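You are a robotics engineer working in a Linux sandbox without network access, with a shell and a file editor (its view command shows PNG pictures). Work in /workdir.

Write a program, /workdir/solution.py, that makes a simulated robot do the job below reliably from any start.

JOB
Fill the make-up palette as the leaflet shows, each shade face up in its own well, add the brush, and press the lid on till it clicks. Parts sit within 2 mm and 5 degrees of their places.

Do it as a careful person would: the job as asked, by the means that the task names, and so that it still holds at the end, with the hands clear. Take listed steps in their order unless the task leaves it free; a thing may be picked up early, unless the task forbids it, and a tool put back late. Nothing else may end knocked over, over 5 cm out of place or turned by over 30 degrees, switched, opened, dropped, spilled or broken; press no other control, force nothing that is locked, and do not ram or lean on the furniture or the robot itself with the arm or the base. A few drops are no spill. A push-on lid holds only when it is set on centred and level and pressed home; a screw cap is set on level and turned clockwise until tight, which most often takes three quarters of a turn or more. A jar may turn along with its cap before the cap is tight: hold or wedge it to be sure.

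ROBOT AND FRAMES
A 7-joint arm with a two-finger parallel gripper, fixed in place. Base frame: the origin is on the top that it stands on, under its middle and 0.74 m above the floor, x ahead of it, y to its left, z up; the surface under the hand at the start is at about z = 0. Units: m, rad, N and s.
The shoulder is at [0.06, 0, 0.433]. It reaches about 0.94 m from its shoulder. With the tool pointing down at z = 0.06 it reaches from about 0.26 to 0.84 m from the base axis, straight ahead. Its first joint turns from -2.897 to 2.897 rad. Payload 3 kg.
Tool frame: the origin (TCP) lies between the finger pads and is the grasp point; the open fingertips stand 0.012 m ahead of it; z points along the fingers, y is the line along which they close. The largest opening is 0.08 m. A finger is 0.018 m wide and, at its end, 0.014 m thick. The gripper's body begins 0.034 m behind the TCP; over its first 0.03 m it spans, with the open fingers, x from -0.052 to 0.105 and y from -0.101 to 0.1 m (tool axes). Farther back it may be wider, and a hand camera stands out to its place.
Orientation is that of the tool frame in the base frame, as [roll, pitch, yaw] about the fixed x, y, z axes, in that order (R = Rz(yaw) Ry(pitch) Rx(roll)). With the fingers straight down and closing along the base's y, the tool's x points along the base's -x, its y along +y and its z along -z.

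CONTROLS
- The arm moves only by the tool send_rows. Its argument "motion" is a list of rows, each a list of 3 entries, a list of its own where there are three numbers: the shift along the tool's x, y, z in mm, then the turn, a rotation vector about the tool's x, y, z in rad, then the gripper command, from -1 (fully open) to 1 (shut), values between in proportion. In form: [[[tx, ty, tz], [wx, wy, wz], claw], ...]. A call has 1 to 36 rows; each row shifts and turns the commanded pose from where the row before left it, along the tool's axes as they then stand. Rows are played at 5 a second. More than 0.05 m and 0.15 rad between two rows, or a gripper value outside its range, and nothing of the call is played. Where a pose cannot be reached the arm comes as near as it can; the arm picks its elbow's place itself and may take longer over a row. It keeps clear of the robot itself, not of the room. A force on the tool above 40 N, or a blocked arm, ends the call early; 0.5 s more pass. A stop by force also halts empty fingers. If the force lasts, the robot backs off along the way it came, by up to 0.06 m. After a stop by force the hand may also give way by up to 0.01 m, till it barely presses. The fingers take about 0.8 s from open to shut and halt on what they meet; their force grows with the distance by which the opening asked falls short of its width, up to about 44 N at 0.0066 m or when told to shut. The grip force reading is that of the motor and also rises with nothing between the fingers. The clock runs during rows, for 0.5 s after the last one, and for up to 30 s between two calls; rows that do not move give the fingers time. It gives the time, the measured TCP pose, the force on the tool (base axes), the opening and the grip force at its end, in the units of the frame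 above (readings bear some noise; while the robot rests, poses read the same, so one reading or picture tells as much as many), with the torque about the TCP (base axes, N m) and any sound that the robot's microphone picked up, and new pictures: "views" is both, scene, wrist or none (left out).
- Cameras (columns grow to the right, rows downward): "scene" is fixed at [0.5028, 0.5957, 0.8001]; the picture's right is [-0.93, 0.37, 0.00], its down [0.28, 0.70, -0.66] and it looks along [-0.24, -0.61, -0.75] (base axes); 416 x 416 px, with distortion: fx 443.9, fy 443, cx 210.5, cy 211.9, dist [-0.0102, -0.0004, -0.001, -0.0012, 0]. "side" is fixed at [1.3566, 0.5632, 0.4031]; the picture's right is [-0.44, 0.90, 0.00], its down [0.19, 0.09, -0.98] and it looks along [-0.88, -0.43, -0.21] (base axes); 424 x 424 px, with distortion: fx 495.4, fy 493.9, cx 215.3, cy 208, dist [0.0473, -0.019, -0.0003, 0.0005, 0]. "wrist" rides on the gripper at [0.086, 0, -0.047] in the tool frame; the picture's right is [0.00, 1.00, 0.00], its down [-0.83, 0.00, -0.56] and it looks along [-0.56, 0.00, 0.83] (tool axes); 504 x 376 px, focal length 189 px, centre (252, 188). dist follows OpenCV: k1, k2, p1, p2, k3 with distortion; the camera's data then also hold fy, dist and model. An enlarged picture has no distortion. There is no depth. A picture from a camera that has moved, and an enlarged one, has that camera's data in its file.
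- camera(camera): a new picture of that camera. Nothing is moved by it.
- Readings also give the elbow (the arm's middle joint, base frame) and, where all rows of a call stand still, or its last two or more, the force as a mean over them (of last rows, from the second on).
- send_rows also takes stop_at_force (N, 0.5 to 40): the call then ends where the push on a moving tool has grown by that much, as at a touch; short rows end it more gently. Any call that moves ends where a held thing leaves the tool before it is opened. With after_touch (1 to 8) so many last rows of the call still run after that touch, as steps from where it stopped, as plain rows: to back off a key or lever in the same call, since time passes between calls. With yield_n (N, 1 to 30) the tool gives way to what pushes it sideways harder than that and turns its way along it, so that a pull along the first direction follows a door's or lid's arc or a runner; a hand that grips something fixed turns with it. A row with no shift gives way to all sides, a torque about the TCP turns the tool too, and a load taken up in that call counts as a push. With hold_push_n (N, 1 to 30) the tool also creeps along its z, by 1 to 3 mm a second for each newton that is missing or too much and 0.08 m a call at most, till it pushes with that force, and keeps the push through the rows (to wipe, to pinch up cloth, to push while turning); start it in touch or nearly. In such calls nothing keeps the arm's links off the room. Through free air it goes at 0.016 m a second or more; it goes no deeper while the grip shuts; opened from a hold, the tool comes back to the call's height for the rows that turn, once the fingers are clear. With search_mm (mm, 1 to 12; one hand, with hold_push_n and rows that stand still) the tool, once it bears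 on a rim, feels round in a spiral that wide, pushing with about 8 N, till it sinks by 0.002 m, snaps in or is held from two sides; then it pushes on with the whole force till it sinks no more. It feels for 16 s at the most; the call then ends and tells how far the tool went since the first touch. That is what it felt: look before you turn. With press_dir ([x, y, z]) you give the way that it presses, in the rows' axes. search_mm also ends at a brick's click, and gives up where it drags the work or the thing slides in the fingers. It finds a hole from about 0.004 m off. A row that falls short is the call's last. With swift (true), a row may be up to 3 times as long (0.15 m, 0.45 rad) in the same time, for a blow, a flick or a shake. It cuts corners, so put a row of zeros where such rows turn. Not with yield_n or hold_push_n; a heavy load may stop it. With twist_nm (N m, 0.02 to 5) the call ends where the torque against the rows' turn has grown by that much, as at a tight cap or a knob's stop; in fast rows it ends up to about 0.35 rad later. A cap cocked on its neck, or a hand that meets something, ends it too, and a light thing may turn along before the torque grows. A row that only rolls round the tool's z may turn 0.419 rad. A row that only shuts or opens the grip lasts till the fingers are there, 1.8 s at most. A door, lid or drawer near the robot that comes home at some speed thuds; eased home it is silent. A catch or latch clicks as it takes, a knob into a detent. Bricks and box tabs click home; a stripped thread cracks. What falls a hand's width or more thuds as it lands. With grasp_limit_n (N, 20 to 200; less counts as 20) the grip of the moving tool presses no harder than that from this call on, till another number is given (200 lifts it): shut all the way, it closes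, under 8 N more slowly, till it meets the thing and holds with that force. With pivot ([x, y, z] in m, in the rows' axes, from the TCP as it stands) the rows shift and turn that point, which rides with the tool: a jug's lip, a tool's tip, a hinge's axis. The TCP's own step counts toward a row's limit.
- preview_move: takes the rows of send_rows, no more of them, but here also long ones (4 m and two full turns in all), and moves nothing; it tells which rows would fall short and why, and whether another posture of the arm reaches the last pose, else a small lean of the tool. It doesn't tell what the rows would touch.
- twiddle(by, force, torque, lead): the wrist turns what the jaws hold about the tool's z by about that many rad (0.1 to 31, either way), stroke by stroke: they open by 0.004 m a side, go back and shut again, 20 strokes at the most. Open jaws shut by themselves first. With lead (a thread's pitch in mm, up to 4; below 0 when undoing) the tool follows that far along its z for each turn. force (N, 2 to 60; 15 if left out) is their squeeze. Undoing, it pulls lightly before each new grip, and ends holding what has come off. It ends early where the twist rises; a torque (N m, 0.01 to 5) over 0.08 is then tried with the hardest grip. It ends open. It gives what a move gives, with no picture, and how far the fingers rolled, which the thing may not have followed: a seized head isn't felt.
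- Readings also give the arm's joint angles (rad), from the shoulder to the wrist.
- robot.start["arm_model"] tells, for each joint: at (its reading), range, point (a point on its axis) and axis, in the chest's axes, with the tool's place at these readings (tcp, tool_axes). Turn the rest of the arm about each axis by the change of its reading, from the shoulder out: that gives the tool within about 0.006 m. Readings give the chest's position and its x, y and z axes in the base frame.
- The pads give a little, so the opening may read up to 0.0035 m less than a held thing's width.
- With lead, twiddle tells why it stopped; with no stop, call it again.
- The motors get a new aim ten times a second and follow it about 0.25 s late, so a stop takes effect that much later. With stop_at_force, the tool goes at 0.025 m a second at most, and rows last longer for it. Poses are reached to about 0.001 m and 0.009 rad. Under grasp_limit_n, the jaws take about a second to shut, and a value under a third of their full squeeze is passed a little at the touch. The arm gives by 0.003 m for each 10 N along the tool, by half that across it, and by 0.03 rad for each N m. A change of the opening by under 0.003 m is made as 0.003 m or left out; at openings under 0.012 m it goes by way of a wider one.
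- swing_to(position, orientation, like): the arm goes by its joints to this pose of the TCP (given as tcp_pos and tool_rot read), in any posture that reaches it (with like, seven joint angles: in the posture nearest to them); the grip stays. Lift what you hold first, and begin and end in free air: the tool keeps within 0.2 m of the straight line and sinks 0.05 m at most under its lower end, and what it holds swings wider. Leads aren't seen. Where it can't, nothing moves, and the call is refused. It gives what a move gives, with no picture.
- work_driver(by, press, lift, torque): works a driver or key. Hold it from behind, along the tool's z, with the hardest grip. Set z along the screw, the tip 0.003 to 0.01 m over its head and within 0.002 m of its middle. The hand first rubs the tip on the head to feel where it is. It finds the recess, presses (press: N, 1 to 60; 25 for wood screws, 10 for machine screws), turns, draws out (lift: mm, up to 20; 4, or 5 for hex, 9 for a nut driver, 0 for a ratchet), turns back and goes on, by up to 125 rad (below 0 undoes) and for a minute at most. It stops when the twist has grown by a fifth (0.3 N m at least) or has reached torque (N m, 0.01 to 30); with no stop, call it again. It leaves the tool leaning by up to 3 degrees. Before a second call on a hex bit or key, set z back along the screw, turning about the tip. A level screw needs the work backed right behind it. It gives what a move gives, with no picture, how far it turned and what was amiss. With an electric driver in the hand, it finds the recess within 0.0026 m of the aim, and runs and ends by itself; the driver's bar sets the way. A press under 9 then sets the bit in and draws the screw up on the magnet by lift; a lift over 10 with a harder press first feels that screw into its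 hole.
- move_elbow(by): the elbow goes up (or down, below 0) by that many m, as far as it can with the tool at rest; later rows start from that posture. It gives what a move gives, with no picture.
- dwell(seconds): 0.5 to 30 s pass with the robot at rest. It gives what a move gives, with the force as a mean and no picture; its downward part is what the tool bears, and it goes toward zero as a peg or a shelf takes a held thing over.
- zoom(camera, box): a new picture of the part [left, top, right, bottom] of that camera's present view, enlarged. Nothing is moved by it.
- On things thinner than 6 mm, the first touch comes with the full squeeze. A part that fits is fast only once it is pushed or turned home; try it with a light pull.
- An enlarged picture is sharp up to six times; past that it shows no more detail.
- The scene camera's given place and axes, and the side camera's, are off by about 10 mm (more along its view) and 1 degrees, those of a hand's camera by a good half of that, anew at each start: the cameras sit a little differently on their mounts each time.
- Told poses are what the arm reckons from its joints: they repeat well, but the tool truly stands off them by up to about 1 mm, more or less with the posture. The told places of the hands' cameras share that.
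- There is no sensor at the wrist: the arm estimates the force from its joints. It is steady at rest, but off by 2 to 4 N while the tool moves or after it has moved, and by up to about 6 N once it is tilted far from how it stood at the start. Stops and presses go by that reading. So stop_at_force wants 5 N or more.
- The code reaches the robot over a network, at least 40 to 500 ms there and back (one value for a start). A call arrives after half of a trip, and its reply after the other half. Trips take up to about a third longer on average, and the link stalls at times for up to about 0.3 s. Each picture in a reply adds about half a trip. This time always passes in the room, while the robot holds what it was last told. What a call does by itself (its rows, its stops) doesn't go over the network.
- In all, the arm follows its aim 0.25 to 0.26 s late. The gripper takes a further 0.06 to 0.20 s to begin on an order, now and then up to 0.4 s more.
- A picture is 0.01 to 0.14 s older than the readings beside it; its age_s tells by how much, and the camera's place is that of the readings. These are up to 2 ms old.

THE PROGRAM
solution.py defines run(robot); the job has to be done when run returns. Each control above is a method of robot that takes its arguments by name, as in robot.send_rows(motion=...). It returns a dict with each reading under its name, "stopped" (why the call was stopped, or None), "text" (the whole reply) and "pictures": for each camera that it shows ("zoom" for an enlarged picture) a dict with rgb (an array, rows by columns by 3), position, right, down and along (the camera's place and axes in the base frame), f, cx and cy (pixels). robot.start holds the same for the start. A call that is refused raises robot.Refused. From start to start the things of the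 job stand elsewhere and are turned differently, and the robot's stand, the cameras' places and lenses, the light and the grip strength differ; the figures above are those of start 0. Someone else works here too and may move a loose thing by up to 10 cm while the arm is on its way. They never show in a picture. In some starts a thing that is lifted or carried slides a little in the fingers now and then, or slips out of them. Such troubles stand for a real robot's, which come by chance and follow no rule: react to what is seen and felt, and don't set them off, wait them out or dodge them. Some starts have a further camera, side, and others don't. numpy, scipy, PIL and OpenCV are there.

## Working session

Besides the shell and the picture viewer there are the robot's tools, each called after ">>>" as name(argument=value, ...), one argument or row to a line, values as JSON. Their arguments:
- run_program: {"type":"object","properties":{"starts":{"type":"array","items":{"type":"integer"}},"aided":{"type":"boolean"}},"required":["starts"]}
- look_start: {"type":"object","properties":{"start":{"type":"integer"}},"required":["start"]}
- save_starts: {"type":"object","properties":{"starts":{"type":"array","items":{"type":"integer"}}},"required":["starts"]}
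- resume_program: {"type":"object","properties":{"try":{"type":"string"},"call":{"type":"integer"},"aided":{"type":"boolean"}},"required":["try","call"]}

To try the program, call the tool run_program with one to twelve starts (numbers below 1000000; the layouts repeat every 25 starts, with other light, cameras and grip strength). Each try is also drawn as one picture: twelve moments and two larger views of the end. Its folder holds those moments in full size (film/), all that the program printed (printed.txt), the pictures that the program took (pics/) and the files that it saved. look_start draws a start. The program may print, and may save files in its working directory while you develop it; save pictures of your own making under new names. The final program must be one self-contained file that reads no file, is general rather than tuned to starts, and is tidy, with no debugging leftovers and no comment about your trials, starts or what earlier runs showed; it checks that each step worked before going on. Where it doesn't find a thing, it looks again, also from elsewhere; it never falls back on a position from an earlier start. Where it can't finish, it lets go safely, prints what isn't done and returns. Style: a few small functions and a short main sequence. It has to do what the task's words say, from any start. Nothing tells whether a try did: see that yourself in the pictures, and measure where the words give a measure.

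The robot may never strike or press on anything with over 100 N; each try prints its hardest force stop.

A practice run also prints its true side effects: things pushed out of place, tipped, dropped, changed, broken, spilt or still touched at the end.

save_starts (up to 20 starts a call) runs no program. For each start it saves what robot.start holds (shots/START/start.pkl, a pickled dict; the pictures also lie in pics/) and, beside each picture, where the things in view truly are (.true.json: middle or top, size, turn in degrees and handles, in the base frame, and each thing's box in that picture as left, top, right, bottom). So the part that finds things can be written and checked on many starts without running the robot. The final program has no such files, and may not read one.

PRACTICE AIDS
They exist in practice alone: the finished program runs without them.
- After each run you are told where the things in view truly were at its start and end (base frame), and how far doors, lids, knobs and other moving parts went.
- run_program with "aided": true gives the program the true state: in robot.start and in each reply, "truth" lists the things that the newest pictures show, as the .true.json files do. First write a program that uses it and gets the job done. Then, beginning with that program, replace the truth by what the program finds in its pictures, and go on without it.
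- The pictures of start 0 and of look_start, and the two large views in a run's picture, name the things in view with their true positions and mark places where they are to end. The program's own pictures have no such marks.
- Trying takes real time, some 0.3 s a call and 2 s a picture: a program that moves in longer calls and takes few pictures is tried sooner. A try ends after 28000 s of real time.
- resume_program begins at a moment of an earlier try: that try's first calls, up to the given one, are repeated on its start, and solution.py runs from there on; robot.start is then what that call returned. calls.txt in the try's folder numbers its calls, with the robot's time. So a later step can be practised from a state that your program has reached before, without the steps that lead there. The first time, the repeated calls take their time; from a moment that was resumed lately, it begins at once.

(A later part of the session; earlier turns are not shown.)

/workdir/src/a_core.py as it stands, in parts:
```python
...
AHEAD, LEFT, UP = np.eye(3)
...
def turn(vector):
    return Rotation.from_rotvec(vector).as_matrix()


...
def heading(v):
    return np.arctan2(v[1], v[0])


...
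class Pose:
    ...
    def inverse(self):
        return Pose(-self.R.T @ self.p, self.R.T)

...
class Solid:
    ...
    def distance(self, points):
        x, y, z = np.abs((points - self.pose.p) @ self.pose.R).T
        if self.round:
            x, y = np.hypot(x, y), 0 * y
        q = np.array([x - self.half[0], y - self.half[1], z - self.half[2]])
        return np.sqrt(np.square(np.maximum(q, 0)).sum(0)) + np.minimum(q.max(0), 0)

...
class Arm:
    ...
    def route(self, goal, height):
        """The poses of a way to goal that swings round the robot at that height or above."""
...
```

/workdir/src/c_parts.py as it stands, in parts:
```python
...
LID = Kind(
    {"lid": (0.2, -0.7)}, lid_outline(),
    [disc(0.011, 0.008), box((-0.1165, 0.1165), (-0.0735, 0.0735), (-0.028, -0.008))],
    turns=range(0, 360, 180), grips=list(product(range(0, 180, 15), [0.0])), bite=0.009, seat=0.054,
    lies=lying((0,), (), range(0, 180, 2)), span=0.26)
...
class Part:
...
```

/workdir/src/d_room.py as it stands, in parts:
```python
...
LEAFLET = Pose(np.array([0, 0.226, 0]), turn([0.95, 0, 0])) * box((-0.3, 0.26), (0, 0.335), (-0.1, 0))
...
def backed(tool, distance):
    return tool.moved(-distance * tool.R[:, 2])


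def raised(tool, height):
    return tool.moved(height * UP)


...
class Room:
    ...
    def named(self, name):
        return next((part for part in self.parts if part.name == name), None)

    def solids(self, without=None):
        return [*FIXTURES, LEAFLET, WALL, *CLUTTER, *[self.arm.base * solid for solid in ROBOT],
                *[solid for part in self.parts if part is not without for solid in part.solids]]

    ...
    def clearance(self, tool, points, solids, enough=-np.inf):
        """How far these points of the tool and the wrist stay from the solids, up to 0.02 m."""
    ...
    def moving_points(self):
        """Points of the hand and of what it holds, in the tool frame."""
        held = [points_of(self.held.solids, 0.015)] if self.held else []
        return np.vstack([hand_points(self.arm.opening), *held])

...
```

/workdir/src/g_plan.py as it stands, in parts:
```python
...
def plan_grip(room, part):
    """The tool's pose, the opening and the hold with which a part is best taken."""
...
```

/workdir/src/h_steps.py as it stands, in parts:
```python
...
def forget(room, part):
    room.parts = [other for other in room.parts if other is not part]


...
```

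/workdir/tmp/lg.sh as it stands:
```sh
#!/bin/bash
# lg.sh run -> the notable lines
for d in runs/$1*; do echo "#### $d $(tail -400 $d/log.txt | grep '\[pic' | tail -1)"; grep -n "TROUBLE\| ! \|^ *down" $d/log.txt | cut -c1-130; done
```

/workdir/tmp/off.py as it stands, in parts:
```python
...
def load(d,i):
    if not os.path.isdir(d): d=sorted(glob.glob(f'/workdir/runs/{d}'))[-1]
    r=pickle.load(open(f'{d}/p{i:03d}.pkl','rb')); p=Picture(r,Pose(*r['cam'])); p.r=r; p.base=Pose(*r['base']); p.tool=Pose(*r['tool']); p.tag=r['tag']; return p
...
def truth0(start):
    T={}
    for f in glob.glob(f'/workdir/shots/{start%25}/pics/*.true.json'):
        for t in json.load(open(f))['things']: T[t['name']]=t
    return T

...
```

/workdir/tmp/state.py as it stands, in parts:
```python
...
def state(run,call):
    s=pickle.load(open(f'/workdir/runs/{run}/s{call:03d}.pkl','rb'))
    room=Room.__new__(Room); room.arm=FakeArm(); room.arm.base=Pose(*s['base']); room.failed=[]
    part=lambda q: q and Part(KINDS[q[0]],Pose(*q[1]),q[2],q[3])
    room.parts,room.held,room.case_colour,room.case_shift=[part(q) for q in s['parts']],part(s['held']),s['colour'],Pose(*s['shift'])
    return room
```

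View /workdir/runs/024_start22/film.png

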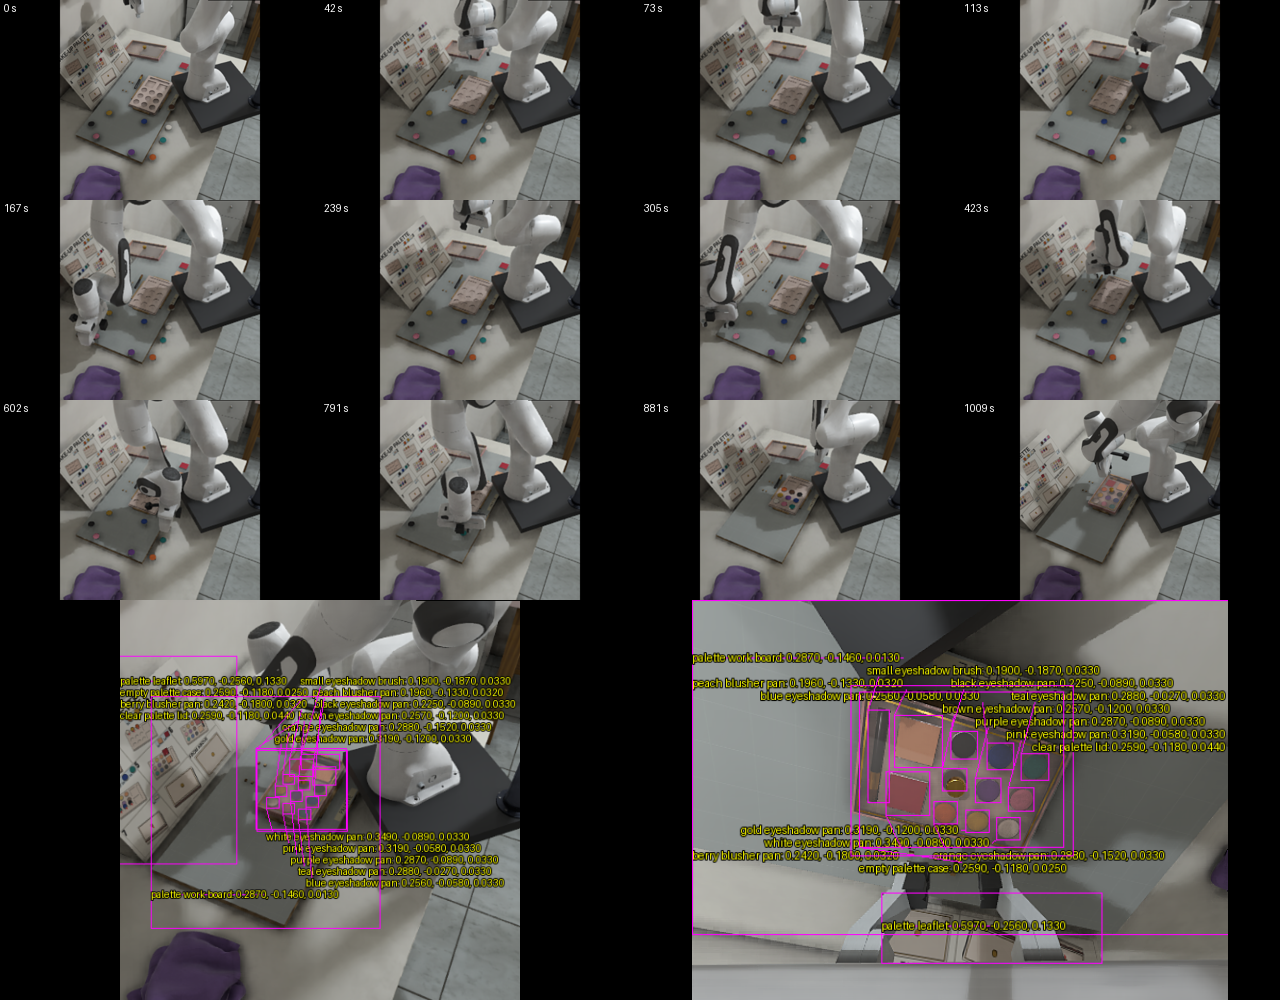

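```bash
cd /workdir; tmp/lg.sh 024; grep -n "ferrule\|pushed\|seated brush" runs/024_*/log.txt; ls runs/024_start22 | grep -v pkl
```

```text
#### runs/024_start12   [pic 109] lid t 587.7 cpu 72.5
200:   down [0.1898, 0.5667, -0.6786] 31.4083 [-0.3, 0.3, 3.5]
227:      ! stopped in row 7: the held thing left the tool; the commanded pose is now the measured one None []
229:TROUBLE white the arm was stopped on its way (stopped in row 7: the held thing left the tool; the commanded pose is now the me
338:      ! stopped in row 5: the force on the tool changed by as much as was asked; the commanded pose now lies on the row's line
387:      ! stopped in row 4: the force on the tool changed by as much as was asked; the commanded pose now lies on the row's line
514:TROUBLE peach there was no way to its place
521:   down [0.1009, -0.4698, -0.8114] 19.9632 [-1.7, -0.1, 1.0]
668:      ! None snap []
#### runs/024_start19   [pic 123] lid t 778.0 cpu 114.3
283:      ! stopped in row 4: the force on the tool changed by as much as was asked; the commanded pose now lies on the row's line
300:TROUBLE orange the hand met something on its way down
314:   down [0.3151, -0.1373, -0.156] 10.7209 [0.5, -0.7, 0.9]
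407:   down [-0.5026, -0.1864, -0.5707] 104.691 [0.9, -1.6, 2.8]
663:      ! stopped in row 4: the held thing left the tool; the commanded pose is now the measured one None []
668:TROUBLE lid it slipped out of the fingers
747:      ! stopped in row 7: the force on the tool changed by as much as was asked; the commanded pose now lies on the row's line
752:      ! None snap []
760:      ! None None ["out of reach, approached as far as the arm can: row 1 (row 1: the arm would meet the robot's body; short b
#### runs/024_start20   [pic 98] lid t 655.7 cpu 60.6
195:   down [0.1333, 0.1321, -0.376] 42.5445 [2.0, 0.1, 1.3]
368:      ! stopped in row 5: the force on the tool changed by as much as was asked; the commanded pose now lies on the row's line
373:TROUBLE teal it did not go into its place
381:      ! stopped in row 6: the force on the tool changed by as much as was asked; the commanded pose now lies on the row's line
604:      ! None snap []
#### runs/024_start21   [pic 99] lid t 602.7 cpu 82.1
264:   down [-0.7111, 0.4673, -0.1099] 100.5267 [-0.9, 0.3, 0.8]
290:   down [-0.6949, -0.2608, -0.1245] 29.5886 [0.8, -1.1, 5.3]
612:      ! None snap []
#### runs/024_start22   [pic 177] lid t 1005.5 cpu 132.3
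705:      ! stopped in row 12: the held thing left the tool; the commanded pose is now the measured one None []
707:TROUBLE teal the arm was stopped on its way (stopped in row 12: the held thing left the tool; the commanded pose is now the me
932:      ! stopped in row 4: the force on the tool changed by as much as was asked; the commanded pose now lies on the row's line
937:TROUBLE lid it did not go into its place
945:      ! stopped in row 6: the force on the tool changed by as much as was asked; the commanded pose now lies on the row's line
950:      ! None snap []
#### runs/024_start23   [pic 155] lid t 935.4 cpu 152.9
203:   down [0.3236, -0.2304, -0.8738] 89.6624 [1.9, 0.0, 1.5]
241:      ! stopped in row 3: the force on the tool changed by as much as was asked; the commanded pose now lies on the row's line
242:   down [-0.5606, -0.5763, 0.8684] 32.0587 [0.8, 0.9, 2.5]
389:      ! stopped in row 5: the held thing left the tool; the commanded pose is now the measured one None []
394:TROUBLE brown it slipped out of the fingers
415:      ! None None ["out of reach, approached as far as the arm can: row 14 (row 14: the arm would meet the robot's body; short
561:      ! stopped in row 6: the held thing left the tool; the commanded pose is now the measured one None []
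563:TROUBLE black the arm was stopped on its way (stopped in row 6: the held thing left the tool; the commanded pose is now the me
616:      ! stopped in row 5: the held thing left the tool; the commanded pose is now the measured one None []
621:TROUBLE berry it slipped out of the fingers
873:      ! stopped in row 6: the force on the tool changed by as much as was asked; the commanded pose now lies on the row's line
878:      ! None snap []
runs/024_start12/log.txt:581:   ferrule 0.6 93.9844970703125 20.897499084472656
runs/024_start12/log.txt:585:   seated brush [0.435, 0.4118, 0.0548] 1.0018
runs/024_start12/log.txt:586:   seated brush [0.435, 0.4118, 0.0548] 1.0018
runs/024_start12/log.txt:647:   seated brush [0.3696, 0.1768, 0.1369] 0.7633
runs/024_start12/log.txt:648:   seated brush [0.3696, 0.1768, 0.1369] 0.7633
runs/024_start19/log.txt:588:   ferrule 1.6 88.75879669189453 19.61440086364746
runs/024_start19/log.txt:591:   pushed [0.0096, -5.9513, -0.3]
runs/024_start19/log.txt:596:   ferrule 0.5 87.38469696044922 19.00860023498535
runs/024_start19/log.txt:600:   seated brush [0.3901, 0.1425, -0.0317] 0.804
runs/024_start19/log.txt:601:   seated brush [0.3901, 0.1425, -0.0317] 0.804
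runs/024_start19/log.txt:653:   seated brush [-0.1574, 0.4252, -0.0559] 0.7667
runs/024_start19/log.txt:654:   seated brush [-0.1574, 0.4252, -0.0559] 0.7667
runs/024_start20/log.txt:508:   ferrule 1.2 99.47149658203125 29.45560073852539
runs/024_start20/log.txt:512:   seated brush [0.1439, 0.8131, -0.0637] 0.3082
runs/024_start20/log.txt:513:   seated brush [0.1439, 0.8131, -0.0637] 0.3082
runs/024_start20/log.txt:583:   seated brush [-0.2761, 0.089, -0.1116] 1.1804
runs/024_start20/log.txt:584:   seated brush [-0.2761, 0.089, -0.1116] 1.1804
runs/024_start21/log.txt:534:   ferrule 0.4 94.81099700927734 24.626100540161133
runs/024_start21/log.txt:538:   seated brush [-0.1689, 0.2213, -0.1237] 0.8047
runs/024_start21/log.txt:539:   seated brush [-0.1689, 0.2213, -0.1237] 0.8047
runs/024_start21/log.txt:591:   seated brush [-0.3874, -0.2064, -0.1741] 0.3178
runs/024_start21/log.txt:592:   seated brush [-0.3874, -0.2064, -0.1741] 0.3178
runs/024_start22/log.txt:859:   ferrule -0.0 89.20459747314453 18.25749969482422
runs/024_start22/log.txt:863:   seated brush [0.3411, -0.3267, 0.0101] 1.1481
runs/024_start22/log.txt:864:   seated brush [0.3411, -0.3267, 0.0101] 1.1481
runs/024_start22/log.txt:916:   seated brush [0.0666, -0.4394, -0.0026] 0.6188
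runs/024_start22/log.txt:917:   seated brush [0.0666, -0.4394, -0.0026] 0.6188
runs/024_start23/log.txt:800:   ferrule -0.2 94.19139862060547 23.30299949645996
runs/024_start23/log.txt:804:   seated brush [0.1481, 0.0785, -0.0628] 0.6942
runs/024_start23/log.txt:805:   seated brush [0.1481, 0.0785, -0.0628] 0.6942
runs/024_start23/log.txt:857:   seated brush [-0.424, -0.2531, -0.1856] 0.255
runs/024_start23/log.txt:858:   seated brush [-0.424, -0.2531, -0.1856] 0.255
calls.txt
film
film.png
log.txt
pics
printed.txt
solution.py
```

```bash
cd /workdir && sed -n 918,965p runs/024_start22/log.txt | cut -c1-200; ls runs/024_start22/film; cat runs/024_start22/printed.txt; tail -40 runs/024_start22/calls.txt | cut -c1-160; cat tmp/pm.py
```

```text
== lid None call 631
  plan lid cost 0.4939 slant 10.0 hold [0.0, 0.0, 10.0] lean 15.3409 open 0.036 free 4.4676
   visit [0.3257, 0.2037, 0.1046] ok
      q [-1.389, 0.593, 0.023, 2.15, 0.18, 0.648, 0.503]
  [pic 172] lid t 968.0 cpu 128.3
   pregrasp [-0.3068, -0.0831, 0.0] [0.0001, -0.0001, -0.0017] 0.5676
   at grip [-0.4753, -0.4762, -0.1551] [-0.0032, -0.0007, 0.0027] [-0.2, -0.5, 1.6]
   shut 0.0208 25.0 0.022 [-0.1, -1.5, 2.5] [0.0608, -0.49, -0.4242]
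   visit [-0.0074, 0.0204, 0.0934] ok
      q [-0.668, 0.344, -0.024, 2.943, -0.588, 0.031, 0.424]
  [pic 173] lid t 979.6 cpu 128.4
   wells [0.7859, -0.0808, 0.1584] [0.0, -0.0, -0.0048] 0.6854
   in hand [0.0337, 0.0, 0.8319] [0.0079, -2.7783, 0.0014] 0.9562 [np.float64(0.88), np.float64(0.88), np.float64(0.88), np.float64(0.88)]
      hold [0.2458, 0.007, 10.2426] slide 0.5966
      ! stopped in row 4: the force on the tool changed by as much as was asked; the commanded pose now lies on the row's line, as far along as the tool got None []
   in [0.3076, -0.1227, 5.7654] [0.8, -0.1, -1.2] depth 6.0
  [pic 174] lid t 985.1 cpu 129.4
   in hand [-0.3886, -0.007, 0.3352] [-0.0643, 0.3603, -0.0145] 0.9623 [np.float64(0.88), np.float64(0.88), np.float64(0.88), np.float64(0.88)]
      hold [0.2504, 0.0139, 10.2748] slide 0.0454
TROUBLE lid it did not go into its place
== lid lid call 647
   visit [-0.0077, 0.0211, 0.094] ok
      q [-0.73, 0.33, 0.058, 2.923, -0.541, 0.119, 0.365]
  [pic 175] lid t 990.3 cpu 130.3
   wells [0.4484, -0.1242, 0.0232] [0.0, -0.0, -0.0033] 0.706
   in hand [-0.404, -0.0139, 0.492] [0.0379, -0.0379, 0.0084] 0.9641 [np.float64(0.88), np.float64(0.88), np.float64(0.88), np.float64(0.88)]
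      hold [0.2923, 0.0183, 10.4011] slide 0.1385
      ! stopped in row 6: the force on the tool changed by as much as was asked; the commanded pose now lies on the row's line, as far along as the tool got None []
   in [0.2254, 0.3224, 3.8067] [-0.4, -3.0, 0.2] depth 6.0
  [pic 176] lid t 996.2 cpu 131.3
   in hand [-0.4413, -0.0183, 0.2757] [-0.5378, 1.4767, -0.1193] 0.9455 [np.float64(0.87), np.float64(0.87), np.float64(0.87), np.float64(0.87)]
      hold [0.2646, 0.0179, 10.3836] slide 0.0469
      ! None snap []
   pressed 14 [-0.2371, 2.2759, 63.9] [-1.4, -0.9, 8.2] snap
   opened 0.0268 [0.0, 0.0, -0.3]
  [pic 177] lid t 1005.5 cpu 132.3
   confirm 0.8607
   shade lid [0.163, -0.7061, -0.8229] -0.4487
   seated lid [-0.213, 0.1526, 0.1241] 0.101
   seated lid [-0.213, 0.1526, 0.1241] 0.101
00_0s.png
01_42s.png
02_73s.png
03_113s.png
04_167s.png
05_239s.png
06_305s.png
07_423s.png
08_602s.png
09_791s.png
10_881s.png
11_1009s.png
teal: the arm was stopped on its way (stopped in row 12: the held thing left the tool; the commanded pose is now the measured one)
lid: it did not go into its place
The palette is filled and its lid has clicked on.
620 952.3 s send_rows
621 953.3 s send_rows
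622 954.4 s send_rows
623 956.4 s send_rows
624 956.5 s preview_move
625 957.5 s send_rows
626 957.5 s zoom
627 957.7 s zoom
628 957.9 s preview_move
629 959.8 s send_rows
630 959.9 s zoom
631 963.5 s send_rows
632 963.6 s preview_move
633 968.0 s send_rows
634 968.0 s zoom
635 970.3 s send_rows
636 971.7 s send_rows
637 973.1 s send_rows
638 975.0 s send_rows
639 975.1 s preview_move
640 979.6 s send_rows
641 979.7 s zoom
642 982.5 s send_rows
643 983.6 s send_rows
644 985.1 s send_rows
645 985.1 s zoom
646 988.6 s send_rows
647 988.7 s preview_move
648 990.3 s send_rows
649 990.3 s zoom
650 993.3 s send_rows
651 994.5 s send_rows
652 996.2 s send_rows
653 996.3 s zoom
654 999.4 s send_rows
655 1001.5 s send_rows
656 1003.5 s send_rows
657 1005.5 s send_rows
658 1005.5 s zoom
659 1009.1 s send_rows
import sys,pickle,glob
from PIL import Image, ImageDraw
# pm.py out cols scale dir:ids ...
out,cols,scale=sys.argv[1],int(sys.argv[2]),float(sys.argv[3])
ims=[]
for a in sys.argv[4:]:
    d,ids=a.split(':'); d=sorted(glob.glob(f'/workdir/runs/{d}'))[-1]
    for r in ids.split(','):
        r=[int(v) for v in r.split('-')]
        for i in range(r[0],r[-1]+1):
            try: p=pickle.load(open(f'{d}/p{i:03d}.pkl','rb'))
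            except FileNotFoundError: continue
            im=Image.fromarray(p['rgb']); im=im.resize((int(im.width*scale),int(im.height*scale)),Image.LANCZOS)
            ImageDraw.Draw(im).text((2,2),f"{d.split('/')[-1]} {i} {p['tag']}",fill='yellow'); ims.append(im)
w,h=ims[0].size
W=Image.new('RGB',(w*cols,h*((len(ims)+cols-1)//cols)))
for k,i in enumerate(ims): W.paste(i,(w*(k%cols),h*(k//cols)))
W.save(out)
```

```bash
cd /workdir && python tmp/pm.py tmp/m.png 3 0.8 024_start22:168-176 && python - <<'E'
from PIL import Image
a=[Image.open(f'/workdir/runs/024_start22/film/{n}.png') for n in ('00_0s','10_881s','11_1009s')]
W=Image.new('RGB',(sum(i.width for i in a),a[0].height))
x=0
for i in a: W.paste(i,(x,0)); x+=i.width
W.save('/workdir/tmp/m2.png')
E
```

```text
(no output)
```

View /workdir/tmp/m2.png

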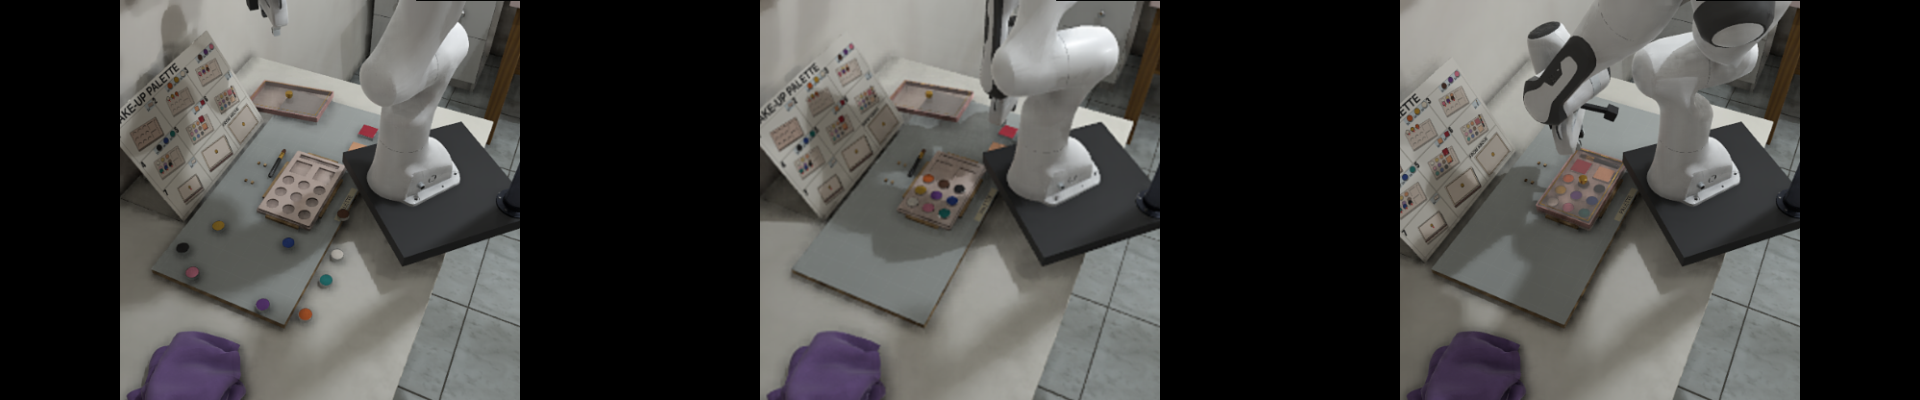

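View /workdir/tmp/m.png

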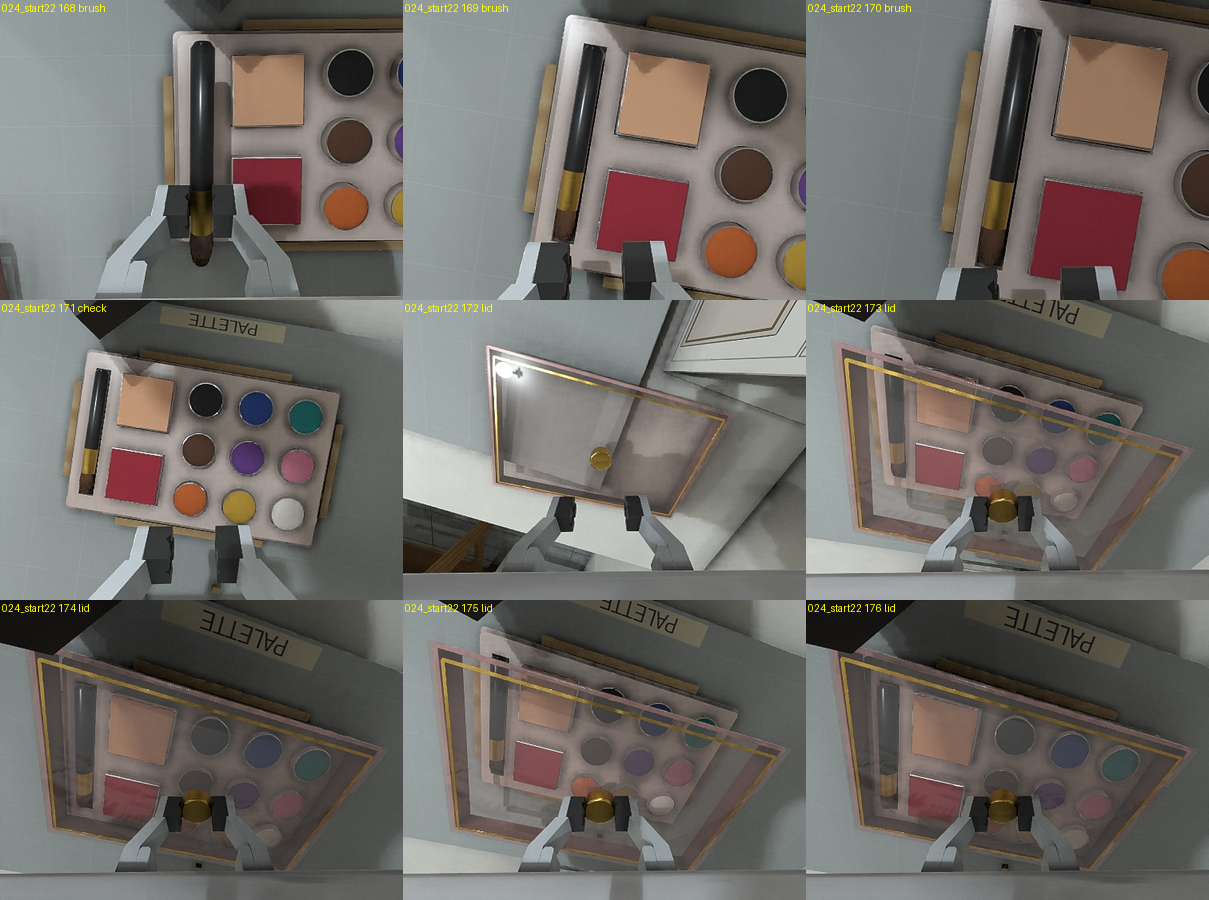

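```bash
cd /workdir && cat tmp/state.py; python - <<'E'
import json,glob,numpy as np
for f in sorted(glob.glob('shots/*/pics/*scene.true.json'))[:30]:
    T=json.load(open(f)); T=T if isinstance(T,list) else T.get('things',T)
    L=[t for t in T if 'leaflet' in t['name']]; C=[t for t in T if 'case' in t['name']]
    if L and C:
        L,C=L[0],C[0]; a=np.radians(C['turn'] if 'turn' in C else C['turn_deg']); d=np.array(L['middle'])-C['middle']
        print(f.split('/')[1], np.round([d[0]*np.cos(a)+d[1]*np.sin(a), -d[0]*np.sin(a)+d[1]*np.cos(a)],3), L['size'], end=' | ')
E
```

```text
exec(open('/workdir/tmp/off.py').read())
class FakeArm: opening=0.08
def state(run,call):
    s=pickle.load(open(f'/workdir/runs/{run}/s{call:03d}.pkl','rb'))
    room=Room.__new__(Room); room.arm=FakeArm(); room.arm.base=Pose(*s['base']); room.failed=[]
    part=lambda q: q and Part(KINDS[q[0]],Pose(*q[1]),q[2],q[3])
    room.parts,room.held,room.case_colour,room.case_shift=[part(q) for q in s['parts']],part(s['held']),s['colour'],Pose(*s['shift'])
    return roomTraceback (most recent call last):
  File "<stdin>", line 6, in <module>
KeyError: 'turn_deg'
```

```bash
cd /workdir && cat tmp/off.py; python - <<'E'
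import json,glob,numpy as np
fs=sorted(glob.glob('shots/*/pics/*scene.true.json'))
T=json.load(open(fs[0])); T=T if isinstance(T,list) else T.get('things',T)
print([t for t in T if 'leaflet' in t['name']])
E
```

```text
import sys,glob,pickle,time,importlib.util,os
import numpy as np
from PIL import Image, ImageDraw
src=''.join(open(f).read() for f in sorted(glob.glob('/workdir/src/[a-y]_*.py')))
exec(compile(src,'sol','exec'),globals())
def log(*a): print(*[np.round(v, 4).tolist() if isinstance(v, (np.ndarray, float,np.floating)) else v for v in a])
def load(d,i):
    if not os.path.isdir(d): d=sorted(glob.glob(f'/workdir/runs/{d}'))[-1]
    r=pickle.load(open(f'{d}/p{i:03d}.pkl','rb')); p=Picture(r,Pose(*r['cam'])); p.r=r; p.base=Pose(*r['base']); p.tool=Pose(*r['tool']); p.tag=r['tag']; return p
def draw(p,items,scale=1,crop=None):
    im=Image.fromarray(p.rgb).resize((int(504*scale),int(376*scale)),Image.BICUBIC); D=ImageDraw.Draw(im)
    for it in items:
        outline,pose,col=it[:3]
        pts=outline(pose.inverse(p.camera.p))[0]
        for u,v in (p.project(pose(pts))+.5)*scale: D.ellipse([u-.7,v-.7,u+.7,v+.7],fill=col)
        if len(it)>3: D.text(tuple((p.project(pose.p)+.5)*scale+[8,8]),it[3],fill=col)
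    return im if crop is None else im.crop([int(c*scale) for c in crop])
def sheet(ims,cols,out='/workdir/tmp/m.png'):
    w=max(i.width for i in ims);h=max(i.height for i in ims)
    W=Image.new('RGB',(w*cols,h*((len(ims)+cols-1)//cols)))
    for k,i in enumerate(ims): W.paste(i,(w*(k%cols),h*(k//cols)))
    W.save(out)
def dataset(pat='009*'):
    for d in sorted(glob.glob(f'/workdir/runs/{pat}')):
        T=pickle.load(open(d+'/truth.pkl','rb')); n=len(glob.glob(d+'/p[0-9]*.pkl'))
        yield d.split('/')[-1],T,[load(d,i) for i in range(1,n+1)]
def tpose(p,t): return p.base*Pose(np.array(t['centre']),turn(np.radians(t['yaw'])*UP))
def rectimg(p,pose,z,hx,hy,res):
    x,y=np.meshgrid(np.arange(-hx,hx,res),np.arange(hy,-hy,-res))
    uv=p.project(pose(np.dstack([x,y,0*x+z]))).astype(np.float32)
    return Image.fromarray(cv2.remap(p.rgb,uv,None,cv2.INTER_CUBIC))
import json
def truth0(start):
    T={}
    for f in glob.glob(f'/workdir/shots/{start%25}/pics/*.true.json'):
        for t in json.load(open(f))['things']: T[t['name']]=t
    return T

def recal(run,ids=(2,3,4,5,6,7,8),verbose=False):
    """returns all pictures of an old run with a fresh calibration"""
    outline=case_outline(); pts=outline(None)[0][::4]
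    d=sorted(glob.glob(f'/workdir/runs/{run}'))[-1]; n=len(glob.glob(d+'/p[0-9]*.pkl'))
    P=[load(d,i) for i in range(1,n+1)]
    last=P[5]; M=Pose(*last.r['mount']); V=[]; B=last.base
    for p in P:
        p.camera=B*p.base.inverse*p.camera*Pose(*p.r['mount']).inverse*M; p.tool=B*p.base.inverse*p.tool; p.base=B
    for i in ids:
        p=P[i-1]; t=Pose(CASE_TOP*UP)
        if p.shows(t(pts)).mean()<0.45: continue
        s,q=best_matches([p],outline,[t.moved(z*UP) for z in (0,0.003,0.006)],0.012,0.0015)[0]
        pose,sup=fit([p],outline,q,[0.01]*3+[0.1]*3,(0.003,0.003,0.002,0.001,0.001))
        if sup>0.8:
            ok=p.shows(pose(pts)); V.append((p,ok,p.project(pose(pts[ok]))))
    def res(x):
        case=Pose(np.array([x[0],x[1],CASE_TOP]),turn(x[2]*UP)); e=Pose(x[3:6],turn(x[6:9]))
        o=[(p.project(case(pts[ok]),(p.camera*e).moved(w[:3],w[3:]))-px).ravel()/.3 for (p,ok,px),w in zip(V,x[9:].reshape(-1,6))]
        return np.r_[np.concatenate(o),x[6:9]/.004,x[9:]/np.tile([.0004]*3+[.001]*3,len(V))]
    x=least_squares(res,np.zeros(9+6*len(V)),x_scale=1e-3).x
    F=Pose(np.array([x[0],x[1],0]),turn(x[2]*UP)).inverse; e=Pose(x[3:6],turn(x[6:9]))
    if verbose: print(run,len(V),(x[:9]*1e3).round(1))
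    for p in P:
        p.camera=F*p.camera*e; p.tool=F*p.tool; p.base=F*p.base; p.mount=M*e
    return P
def recald():
    for run,(T,L) in pickle.load(open('/workdir/tmp/recal.pkl','rb')).items():
        P=[]
        for k,(rgb,f,c,cam,base,tag,tool) in enumerate(L):
            p=Picture(dict(rgb=rgb,f=f,cx=c[0]+.5,cy=c[1]+.5),Pose(*cam)); p.base=Pose(*base); p.tag=tag; p.tool=Pose(*tool); p.id=k+1; P.append(p)
        yield run,T,P
[{'name': 'palette leaflet', 'centre': [0.524, -0.311, 0.133], 'size': [0.42, 0.193, 0.265], 'yaw': -135.0, 'tilt': 0, 'foot_top_z': [0.0, 0.265], 'box': [-4, 27, 135, 239]}]
```

```bash
cd /workdir && python - <<'E'
exec(open('tmp/state.py').read())
for k in range(25):
    T=truth0(k); L=T.get('palette leaflet'); C=T.get('empty palette case'); D=T.get('clear palette lid')
    if L and C:
        case=Pose(np.array([*C['centre'][:2],0]),turn(np.radians(C['yaw'])*UP))
        print(k,case.inverse(L['centre']).round(3)[:2],L['size'],L['yaw']-C['yaw'], D and (case.inverse(D['centre']).round(3), (D['yaw']-C['yaw'])%180))
room=state('024_start22',631)
s=pickle.load(open('/workdir/runs/024_start22/s631.pkl','rb'))
lid=room.named('lid'); print(lid.pose.p, np.degrees(heading(lid.pose.R[:,0])))
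p=load('024_start22',172); print(p.tool.p); p2=load('024_start22',173)
tool,opening,hold=plan_grip(room,lid)
forget(room,lid); room.held=Part(LID,hold,'lid'); room.arm.opening=0.021
for rise in (0.025,0.008,0.055,0):
  start=backed(raised(tool,rise),0.055-rise)
  class A(Arm):
    def __init__(s): s.base=room.arm.base
    pose=start
  pts=room.moving_points()
  print('rise',rise,start.p,room.clearance(start,pts,room.solids()))
  for h in (0.08,0.11,0.17):
    r=A().route(p2.tool,h)
    print(h,[round(LEAFLET.distance(q(pts)).min()*1e3) for q in r])
E
```

```text
0 [-0.001  0.325] [0.42, 0.193, 0.265] 0.0 (array([0.243, 0.13 , 0.036]), 0.0)
1 [0.    0.325] [0.42, 0.193, 0.265] 0.0 (array([0.243, 0.13 , 0.036]), 0.0)
2 [0.    0.325] [0.42, 0.193, 0.265] 0.0 (array([0.243, 0.13 , 0.036]), 0.0)
4 [0.    0.325] [0.42, 0.193, 0.265] 0.0 (array([0.291, 0.08 , 0.036]), 16.0)
6 [0.033 0.332] [0.42, 0.193, 0.265] 0.0 (array([0.243, 0.13 , 0.036]), 0.0)
7 [-0.077  0.334] [0.42, 0.193, 0.265] 0.0 (array([0.298, 0.107, 0.036]), 177.0)
9 [-0.001  0.325] [0.42, 0.193, 0.265] 0.0 (array([0.288, 0.116, 0.036]), 167.0)
13 [0.    0.325] [0.42, 0.193, 0.265] 0.0 (array([0.243, 0.13 , 0.036]), 0.0)
14 [0.    0.325] [0.42, 0.193, 0.265] 0.0 (array([0.243, 0.13 , 0.036]), 0.0)
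15 [0.    0.325] [0.42, 0.193, 0.265] 0.0 (array([0.243, 0.13 , 0.036]), 0.0)
16 [0.    0.325] [0.42, 0.193, 0.265] 0.0 (array([0.308, 0.17 , 0.033]), 87.0)
20 [-0.015  0.33 ] [0.42, 0.193, 0.265] -359.0 (array([0.243, 0.13 , 0.036]), 0.0)
21 [-0.003  0.334] [0.42, 0.193, 0.265] 0.0 (array([0.278, 0.079, 0.036]), 21.0)
22 [0.    0.325] [0.42, 0.193, 0.265] 0.0 (array([0.31 , 0.196, 0.032]), 94.0)
23 [-0.015  0.334] [0.42, 0.193, 0.265] 0.0 (array([0.321, 0.122, 0.036]), 174.0)
[0.31068077 0.19530962 0.04190599] 94.03442061152006
[0.32572842 0.20489121 0.1047    ]
  plan lid cost 0.4939 slant 10.0 hold [0.0, 0.0, 10.0] lean 15.3409 open 0.036 free 4.4676
rise 0.025 [0.3199209  0.20046793 0.10548074] -0.02562406015382057
0.08 [-30, -37, -44, -48, -50, -49, -41, -30, -17, -1, 16, 36, 57, 79, 111, 145]
0.11 [-26, -27, -34, -40, -48, -50, -44, -35, -23, -10, 6, 25, 44, 66, 89, 106, 124, 145]
0.17 [-11, 7, 3, -6, -15, -19, -15, -9, 0, 12, 25, 41, 59, 79, 101, 124, 130, 135, 145]
rise 0.008 [0.32384795 0.20266022 0.10487502] -0.021697006111670136
0.08 [-32, -35, -46, -50, -50, -49, -43, -31, -18, -2, 16, 35, 57, 79, 111, 145]
0.11 [-22, -29, -34, -41, -50, -48, -45, -36, -25, -11, 6, 24, 44, 66, 89, 106, 124, 145]
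0.17 [-12, 5, 1, -6, -17, -21, -17, -10, -1, 10, 24, 40, 59, 79, 101, 124, 130, 135, 145]
rise 0.055 [0.3129908  0.1965992  0.10654968] -0.025175842687992583
0.08 [-29, -33, -42, -49, -48, -46, -38, -27, -14, 1, 18, 37, 57, 79, 111, 145]
0.11 [-23, -26, -30, -41, -49, -47, -41, -32, -21, -8, 8, 26, 45, 66, 89, 106, 124, 145]
0.17 [-8, 9, 3, -3, -15, -16, -12, -6, 3, 14, 27, 43, 61, 80, 101, 124, 130, 135, 145]
rise 0 [0.32569598 0.20369188 0.10458997] -0.019848980680069905
0.08 [-33, -37, -47, -50, -49, -48, -43, -32, -19, -3, 15, 35, 56, 79, 111, 145]
0.11 [-20, -30, -33, -42, -50, -47, -46, -37, -25, -11, 5, 23, 44, 66, 89, 106, 124, 145]
0.17 [-13, 5, 0, -5, -17, -21, -18, -11, -2, 10, 24, 40, 58, 79, 101, 124, 130, 135, 145]
```

```bash
cd /workdir && grep -n "^==\|FOUND\| spot\|TROUBLE" runs/024_start22/log.txt | cut -c1-90 | awk '{printf "%s | ", $0} NR%3==0{print ""}' | head -50
```

```text
20:== search None call 15 | 55: spot 0.5991 [0.308, 0.189, 0.046] | 65:FOUND lid [0.3107, 0.1953, 0.0419] 5.7975 94.0344 | 
66: spot 0.7579 [0.0536, 0.103, 0.024] | 80:FOUND brush [0.0541, 0.1025, 0.024] 0.0001 5.9955 | 81: spot 0.8882 [0.1904, -0.0758, 0.0233] | 
91:FOUND peach [0.1894, -0.075, 0.0233] 0.0 1.3707 | 92: spot 0.8541 [0.268, -0.0746, 0.0233] | 102:FOUND berry [0.269, -0.0749, 0.0233] 0.0 -1.6151 | 
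103: spot 0.907 [-0.2936, 0.175, 0.0173] | 115:FOUND black [-0.29, 0.1724, 0.0233] 0.0 8.312 | 116: spot 0.8862 [-0.0356, -0.1286, 0.0173] | 
121: spot 0.8751 [-0.2248, -0.1598, 0.0173] | 132:FOUND teal [-0.2222, -0.1629, 0.0053] 0.0 -0.9921 | 133: spot 0.8503 [-0.2, 0.1318, 0.0173] | 
148:FOUND gold [-0.1997, 0.1309, 0.0233] 0.0 53.0184 | 149: spot 0.8386 [-0.3196, -0.155, 0.0173] | 164:FOUND orange [-0.3201, -0.1579, 0.0053] 0.0 53.4846 | 
165: spot 0.8085 [-0.3376, 0.115, 0.0173] | 171:FOUND pink [-0.338, 0.1141, 0.0233] 0.0 103.8165 | 172: spot 0.7622 [-0.1736, -0.0434, 0.0173] | 
178:FOUND blue [-0.1749, -0.0452, 0.0233] 0.0 101.1015 | 179: spot 0.6729 [-0.1448, -0.1562, 0.0173] | 198:FOUND white [-0.1462, -0.158, 0.0053] 0.0 -159.8891 | 
199: spot 0.6728 [-0.3436, -0.0674, 0.0173] | 205:FOUND purple [-0.3448, -0.069, 0.0233] 0.0 121.0837 | 206: spot 0.5628 [0.0524, 0.0802, 0.0173] | 
215: spot 0.5595 [0.1208, 0.0262, 0.0173] | 224: spot 0.5538 [-0.0512, -0.077, 0.0173] | 233: spot 0.5464 [-0.0564, 0.0742, 0.0173] | 
276: spot 0.8718 [-0.0344, -0.1286, 0.0173] | 277: spot 0.5106 [-0.1172, -0.0278, 0.0173] | 286: spot 0.4991 [-0.3592, 0.1954, 0.0173] | 
295: spot 0.4895 [-0.0524, -0.0782, 0.0173] | 304: spot 0.4886 [-0.3484, -0.1238, 0.0173] | 313: spot 0.4823 [0.1208, -0.0278, 0.0173] | 
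326: spot 0.4819 [0.214, 0.2038, 0.0173] | 335: spot 0.4725 [-0.2404, -0.1142, 0.0173] | 344: spot 0.4723 [-0.0812, -0.0746, 0.0173] | 
387: spot 0.8998 [-0.0356, -0.1286, 0.0173] | 388: spot 0.5588 [-0.0524, -0.077, 0.0173] | 397: spot 0.5405 [0.0852, 0.0742, 0.0173] | 
406: spot 0.539 [0.048, 0.079, 0.0173] | 415: spot 0.5334 [-0.068, -0.1334, 0.0173] | 424: spot 0.5192 [-0.0824, -0.077, 0.0173] | 
433: spot 0.5124 [-0.0896, 0.0742, 0.0173] | 442: spot 0.5078 [-0.0524, 0.0742, 0.0173] | 455: spot 0.5022 [-0.1172, -0.0266, 0.0173] | 
464: spot 0.4922 [-0.126, -0.0626, 0.0173] | 473: spot 0.4908 [0.1916, 0.2038, 0.0173] | 486: spot 0.4729 [-0.3448, -0.1238, 0.0173] | 
495: spot 0.4628 [0.1856, -0.1526, 0.0173] | 534: spot 0.6705 [-0.0504, -0.137, 0.0173] | 549:FOUND brown [-0.0402, -0.1281, 0.0233] 0.0 -50.2899 | 
550:== white None call 391 | 576:== gold None call 409 | 600:== orange None call 427 | 
624:== pink None call 445 | 648:== purple None call 463 | 672:== brown None call 481 | 
696:== teal None call 500 | 707:TROUBLE teal the arm was stopped on its way (stopped in row 12: the held thing left th | 712: spot 0.8257 [-0.2354, -0.0725, 0.0173] | 
718:FOUND teal [-0.2353, -0.0714, 0.0233] 0.0 24.2814 | 719:== teal None call 518 | 743:== blue None call 536 | 
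767:== black None call 554 | 791:== berry None call 572 | 815:== peach None call 590 | 
839:== brush None call 608 | 865:== check None call 628 | 918:== lid None call 631 | 
937:TROUBLE lid it did not go into its place | 938:== lid lid call 647 | 
```

```bash
cd /workdir && sed -n '116,121p;276,277p;534,549p' runs/024_start22/log.txt | cut -c1-330;  sed -n '672,696p' runs/024_start22/log.txt | cut -c1-230
```

```text
 spot 0.8862 [-0.0356, -0.1286, 0.0173]
   visit [-0.1816, 0.0469, 0.22] ok
      q [-1.967, 0.309, 1.74, 2.82, -0.712, 0.471, 1.047]
   untwist [-1.967, 0.309, 1.74, 2.82, -0.712, 0.471, 1.047] 126.8
        -> [-0.269, -0.089, 0.22, 2.864, 0.059, 0.358, 0.508] 130.3 None
 spot 0.8751 [-0.2248, -0.1598, 0.0173]
 spot 0.8718 [-0.0344, -0.1286, 0.0173]
 spot 0.5106 [-0.1172, -0.0278, 0.0173]
 spot 0.6705 [-0.0504, -0.137, 0.0173]
   visit [-0.0585, -0.1301, 0.0771] ok
      q [-0.428, 0.452, 0.087, 3.033, -0.853, 0.087, -2.356]
  [pic 117] search t 576.4 cpu 67.5
  inspect white [-0.0504, -0.137, 0.0173] -> [-0.04, -0.1287, 0.023] 0.3345 0.5395
   visit [-0.0603, -0.1333, 0.0651] ok
      q [-0.396, 0.517, 0.112, 2.937, -1.262, 0.208, -2.224]
  [pic 118] search t 580.2 cpu 67.8
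     2nd [-0.04, -0.1284, 0.0232] 0.8083 0.607
   visit [-0.0705, -0.0981, 0.0661] ok
      q [0.033, 0.449, -0.017, 2.901, -0.084, 0.346, 0.01]
  [pic 119] search t 589.9 cpu 68.6
     3rd [-0.0402, -0.1281, 0.0234] 1.1545 0.6734
   shade brown [0.2465, -0.194, -1.2146] -0.7201
   bottom? 0.5292 0.6166 0.5136
FOUND brown [-0.0402, -0.1281, 0.0233] 0.0 -50.2899
== brown None call 481
  plan brown cost 1.9305 slant 30.0 hold [4.0, 0.0, 12.0] lean 30.0 open 0.044 free 2.8
   visit [-0.0684, -0.1177, 0.0833] ok
      q [-1.035, 0.627, 0.787, 2.883, -1.279, 0.789, -2.475]
  [pic 140] brown t 732.8 cpu 86.0
   pregrasp [0.0869, -0.2716, -0.0] [-0.0, 0.0, 0.0] 0.5569
   at grip [-0.3539, 0.1598, 0.4433] [0.0036, -0.0016, 0.0052] [-2.2, -0.5, -0.5]
   shut 0.0287 25.0 0.03 [-2.2, -0.4, -0.3] [-0.3539, 0.1598, 0.4433]
   visit [0.0045, 0.0027, 0.0779] ok
      q [-1.691, 0.606, 0.642, 2.82, -0.578, 0.408, -2.281]
  [pic 141] brown t 745.6 cpu 86.1
   wells [-0.1004, 0.0574, 0.5534] [-0.0, 0.0, -0.0006] 0.828
   in hand [-0.4063, 0.3085, -0.031] [-0.0272, -0.6508, 0.0157] 0.9183 [np.float64(0.84), np.float64(0.51), np.float64(0.49), np.float64(0.58)]
      hold [3.4983, 0.2738, 12.2335] slide 0.3656
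   in [-0.2722, -0.0548, 0.4077] [-0.8, 0.3, 0.6] depth 1.7856
  [pic 142] brown t 749.6 cpu 86.3
   in hand [-0.7114, 0.2227, 0.4404] [-0.0361, 0.0238, 0.0203] 0.6252 [np.float64(0.55), np.float64(0.47), np.float64(0.48), np.float64(0.47)]
      hold [3.4212, 0.4791, 12.1866] slide 0.2397
   opened 0.0347 [0.1, -0.7, 0.4]
  [pic 143] brown t 753.3 cpu 86.4
   confirm 0.9768
   shade brown [0.2237, -0.1499, -0.9702] -0.9026
   seated brown [-0.5578, 0.024, 0.6077] 0.2192
   seated brown [-0.5578, 0.024, 0.6077] 0.2192
== teal None call 500
```

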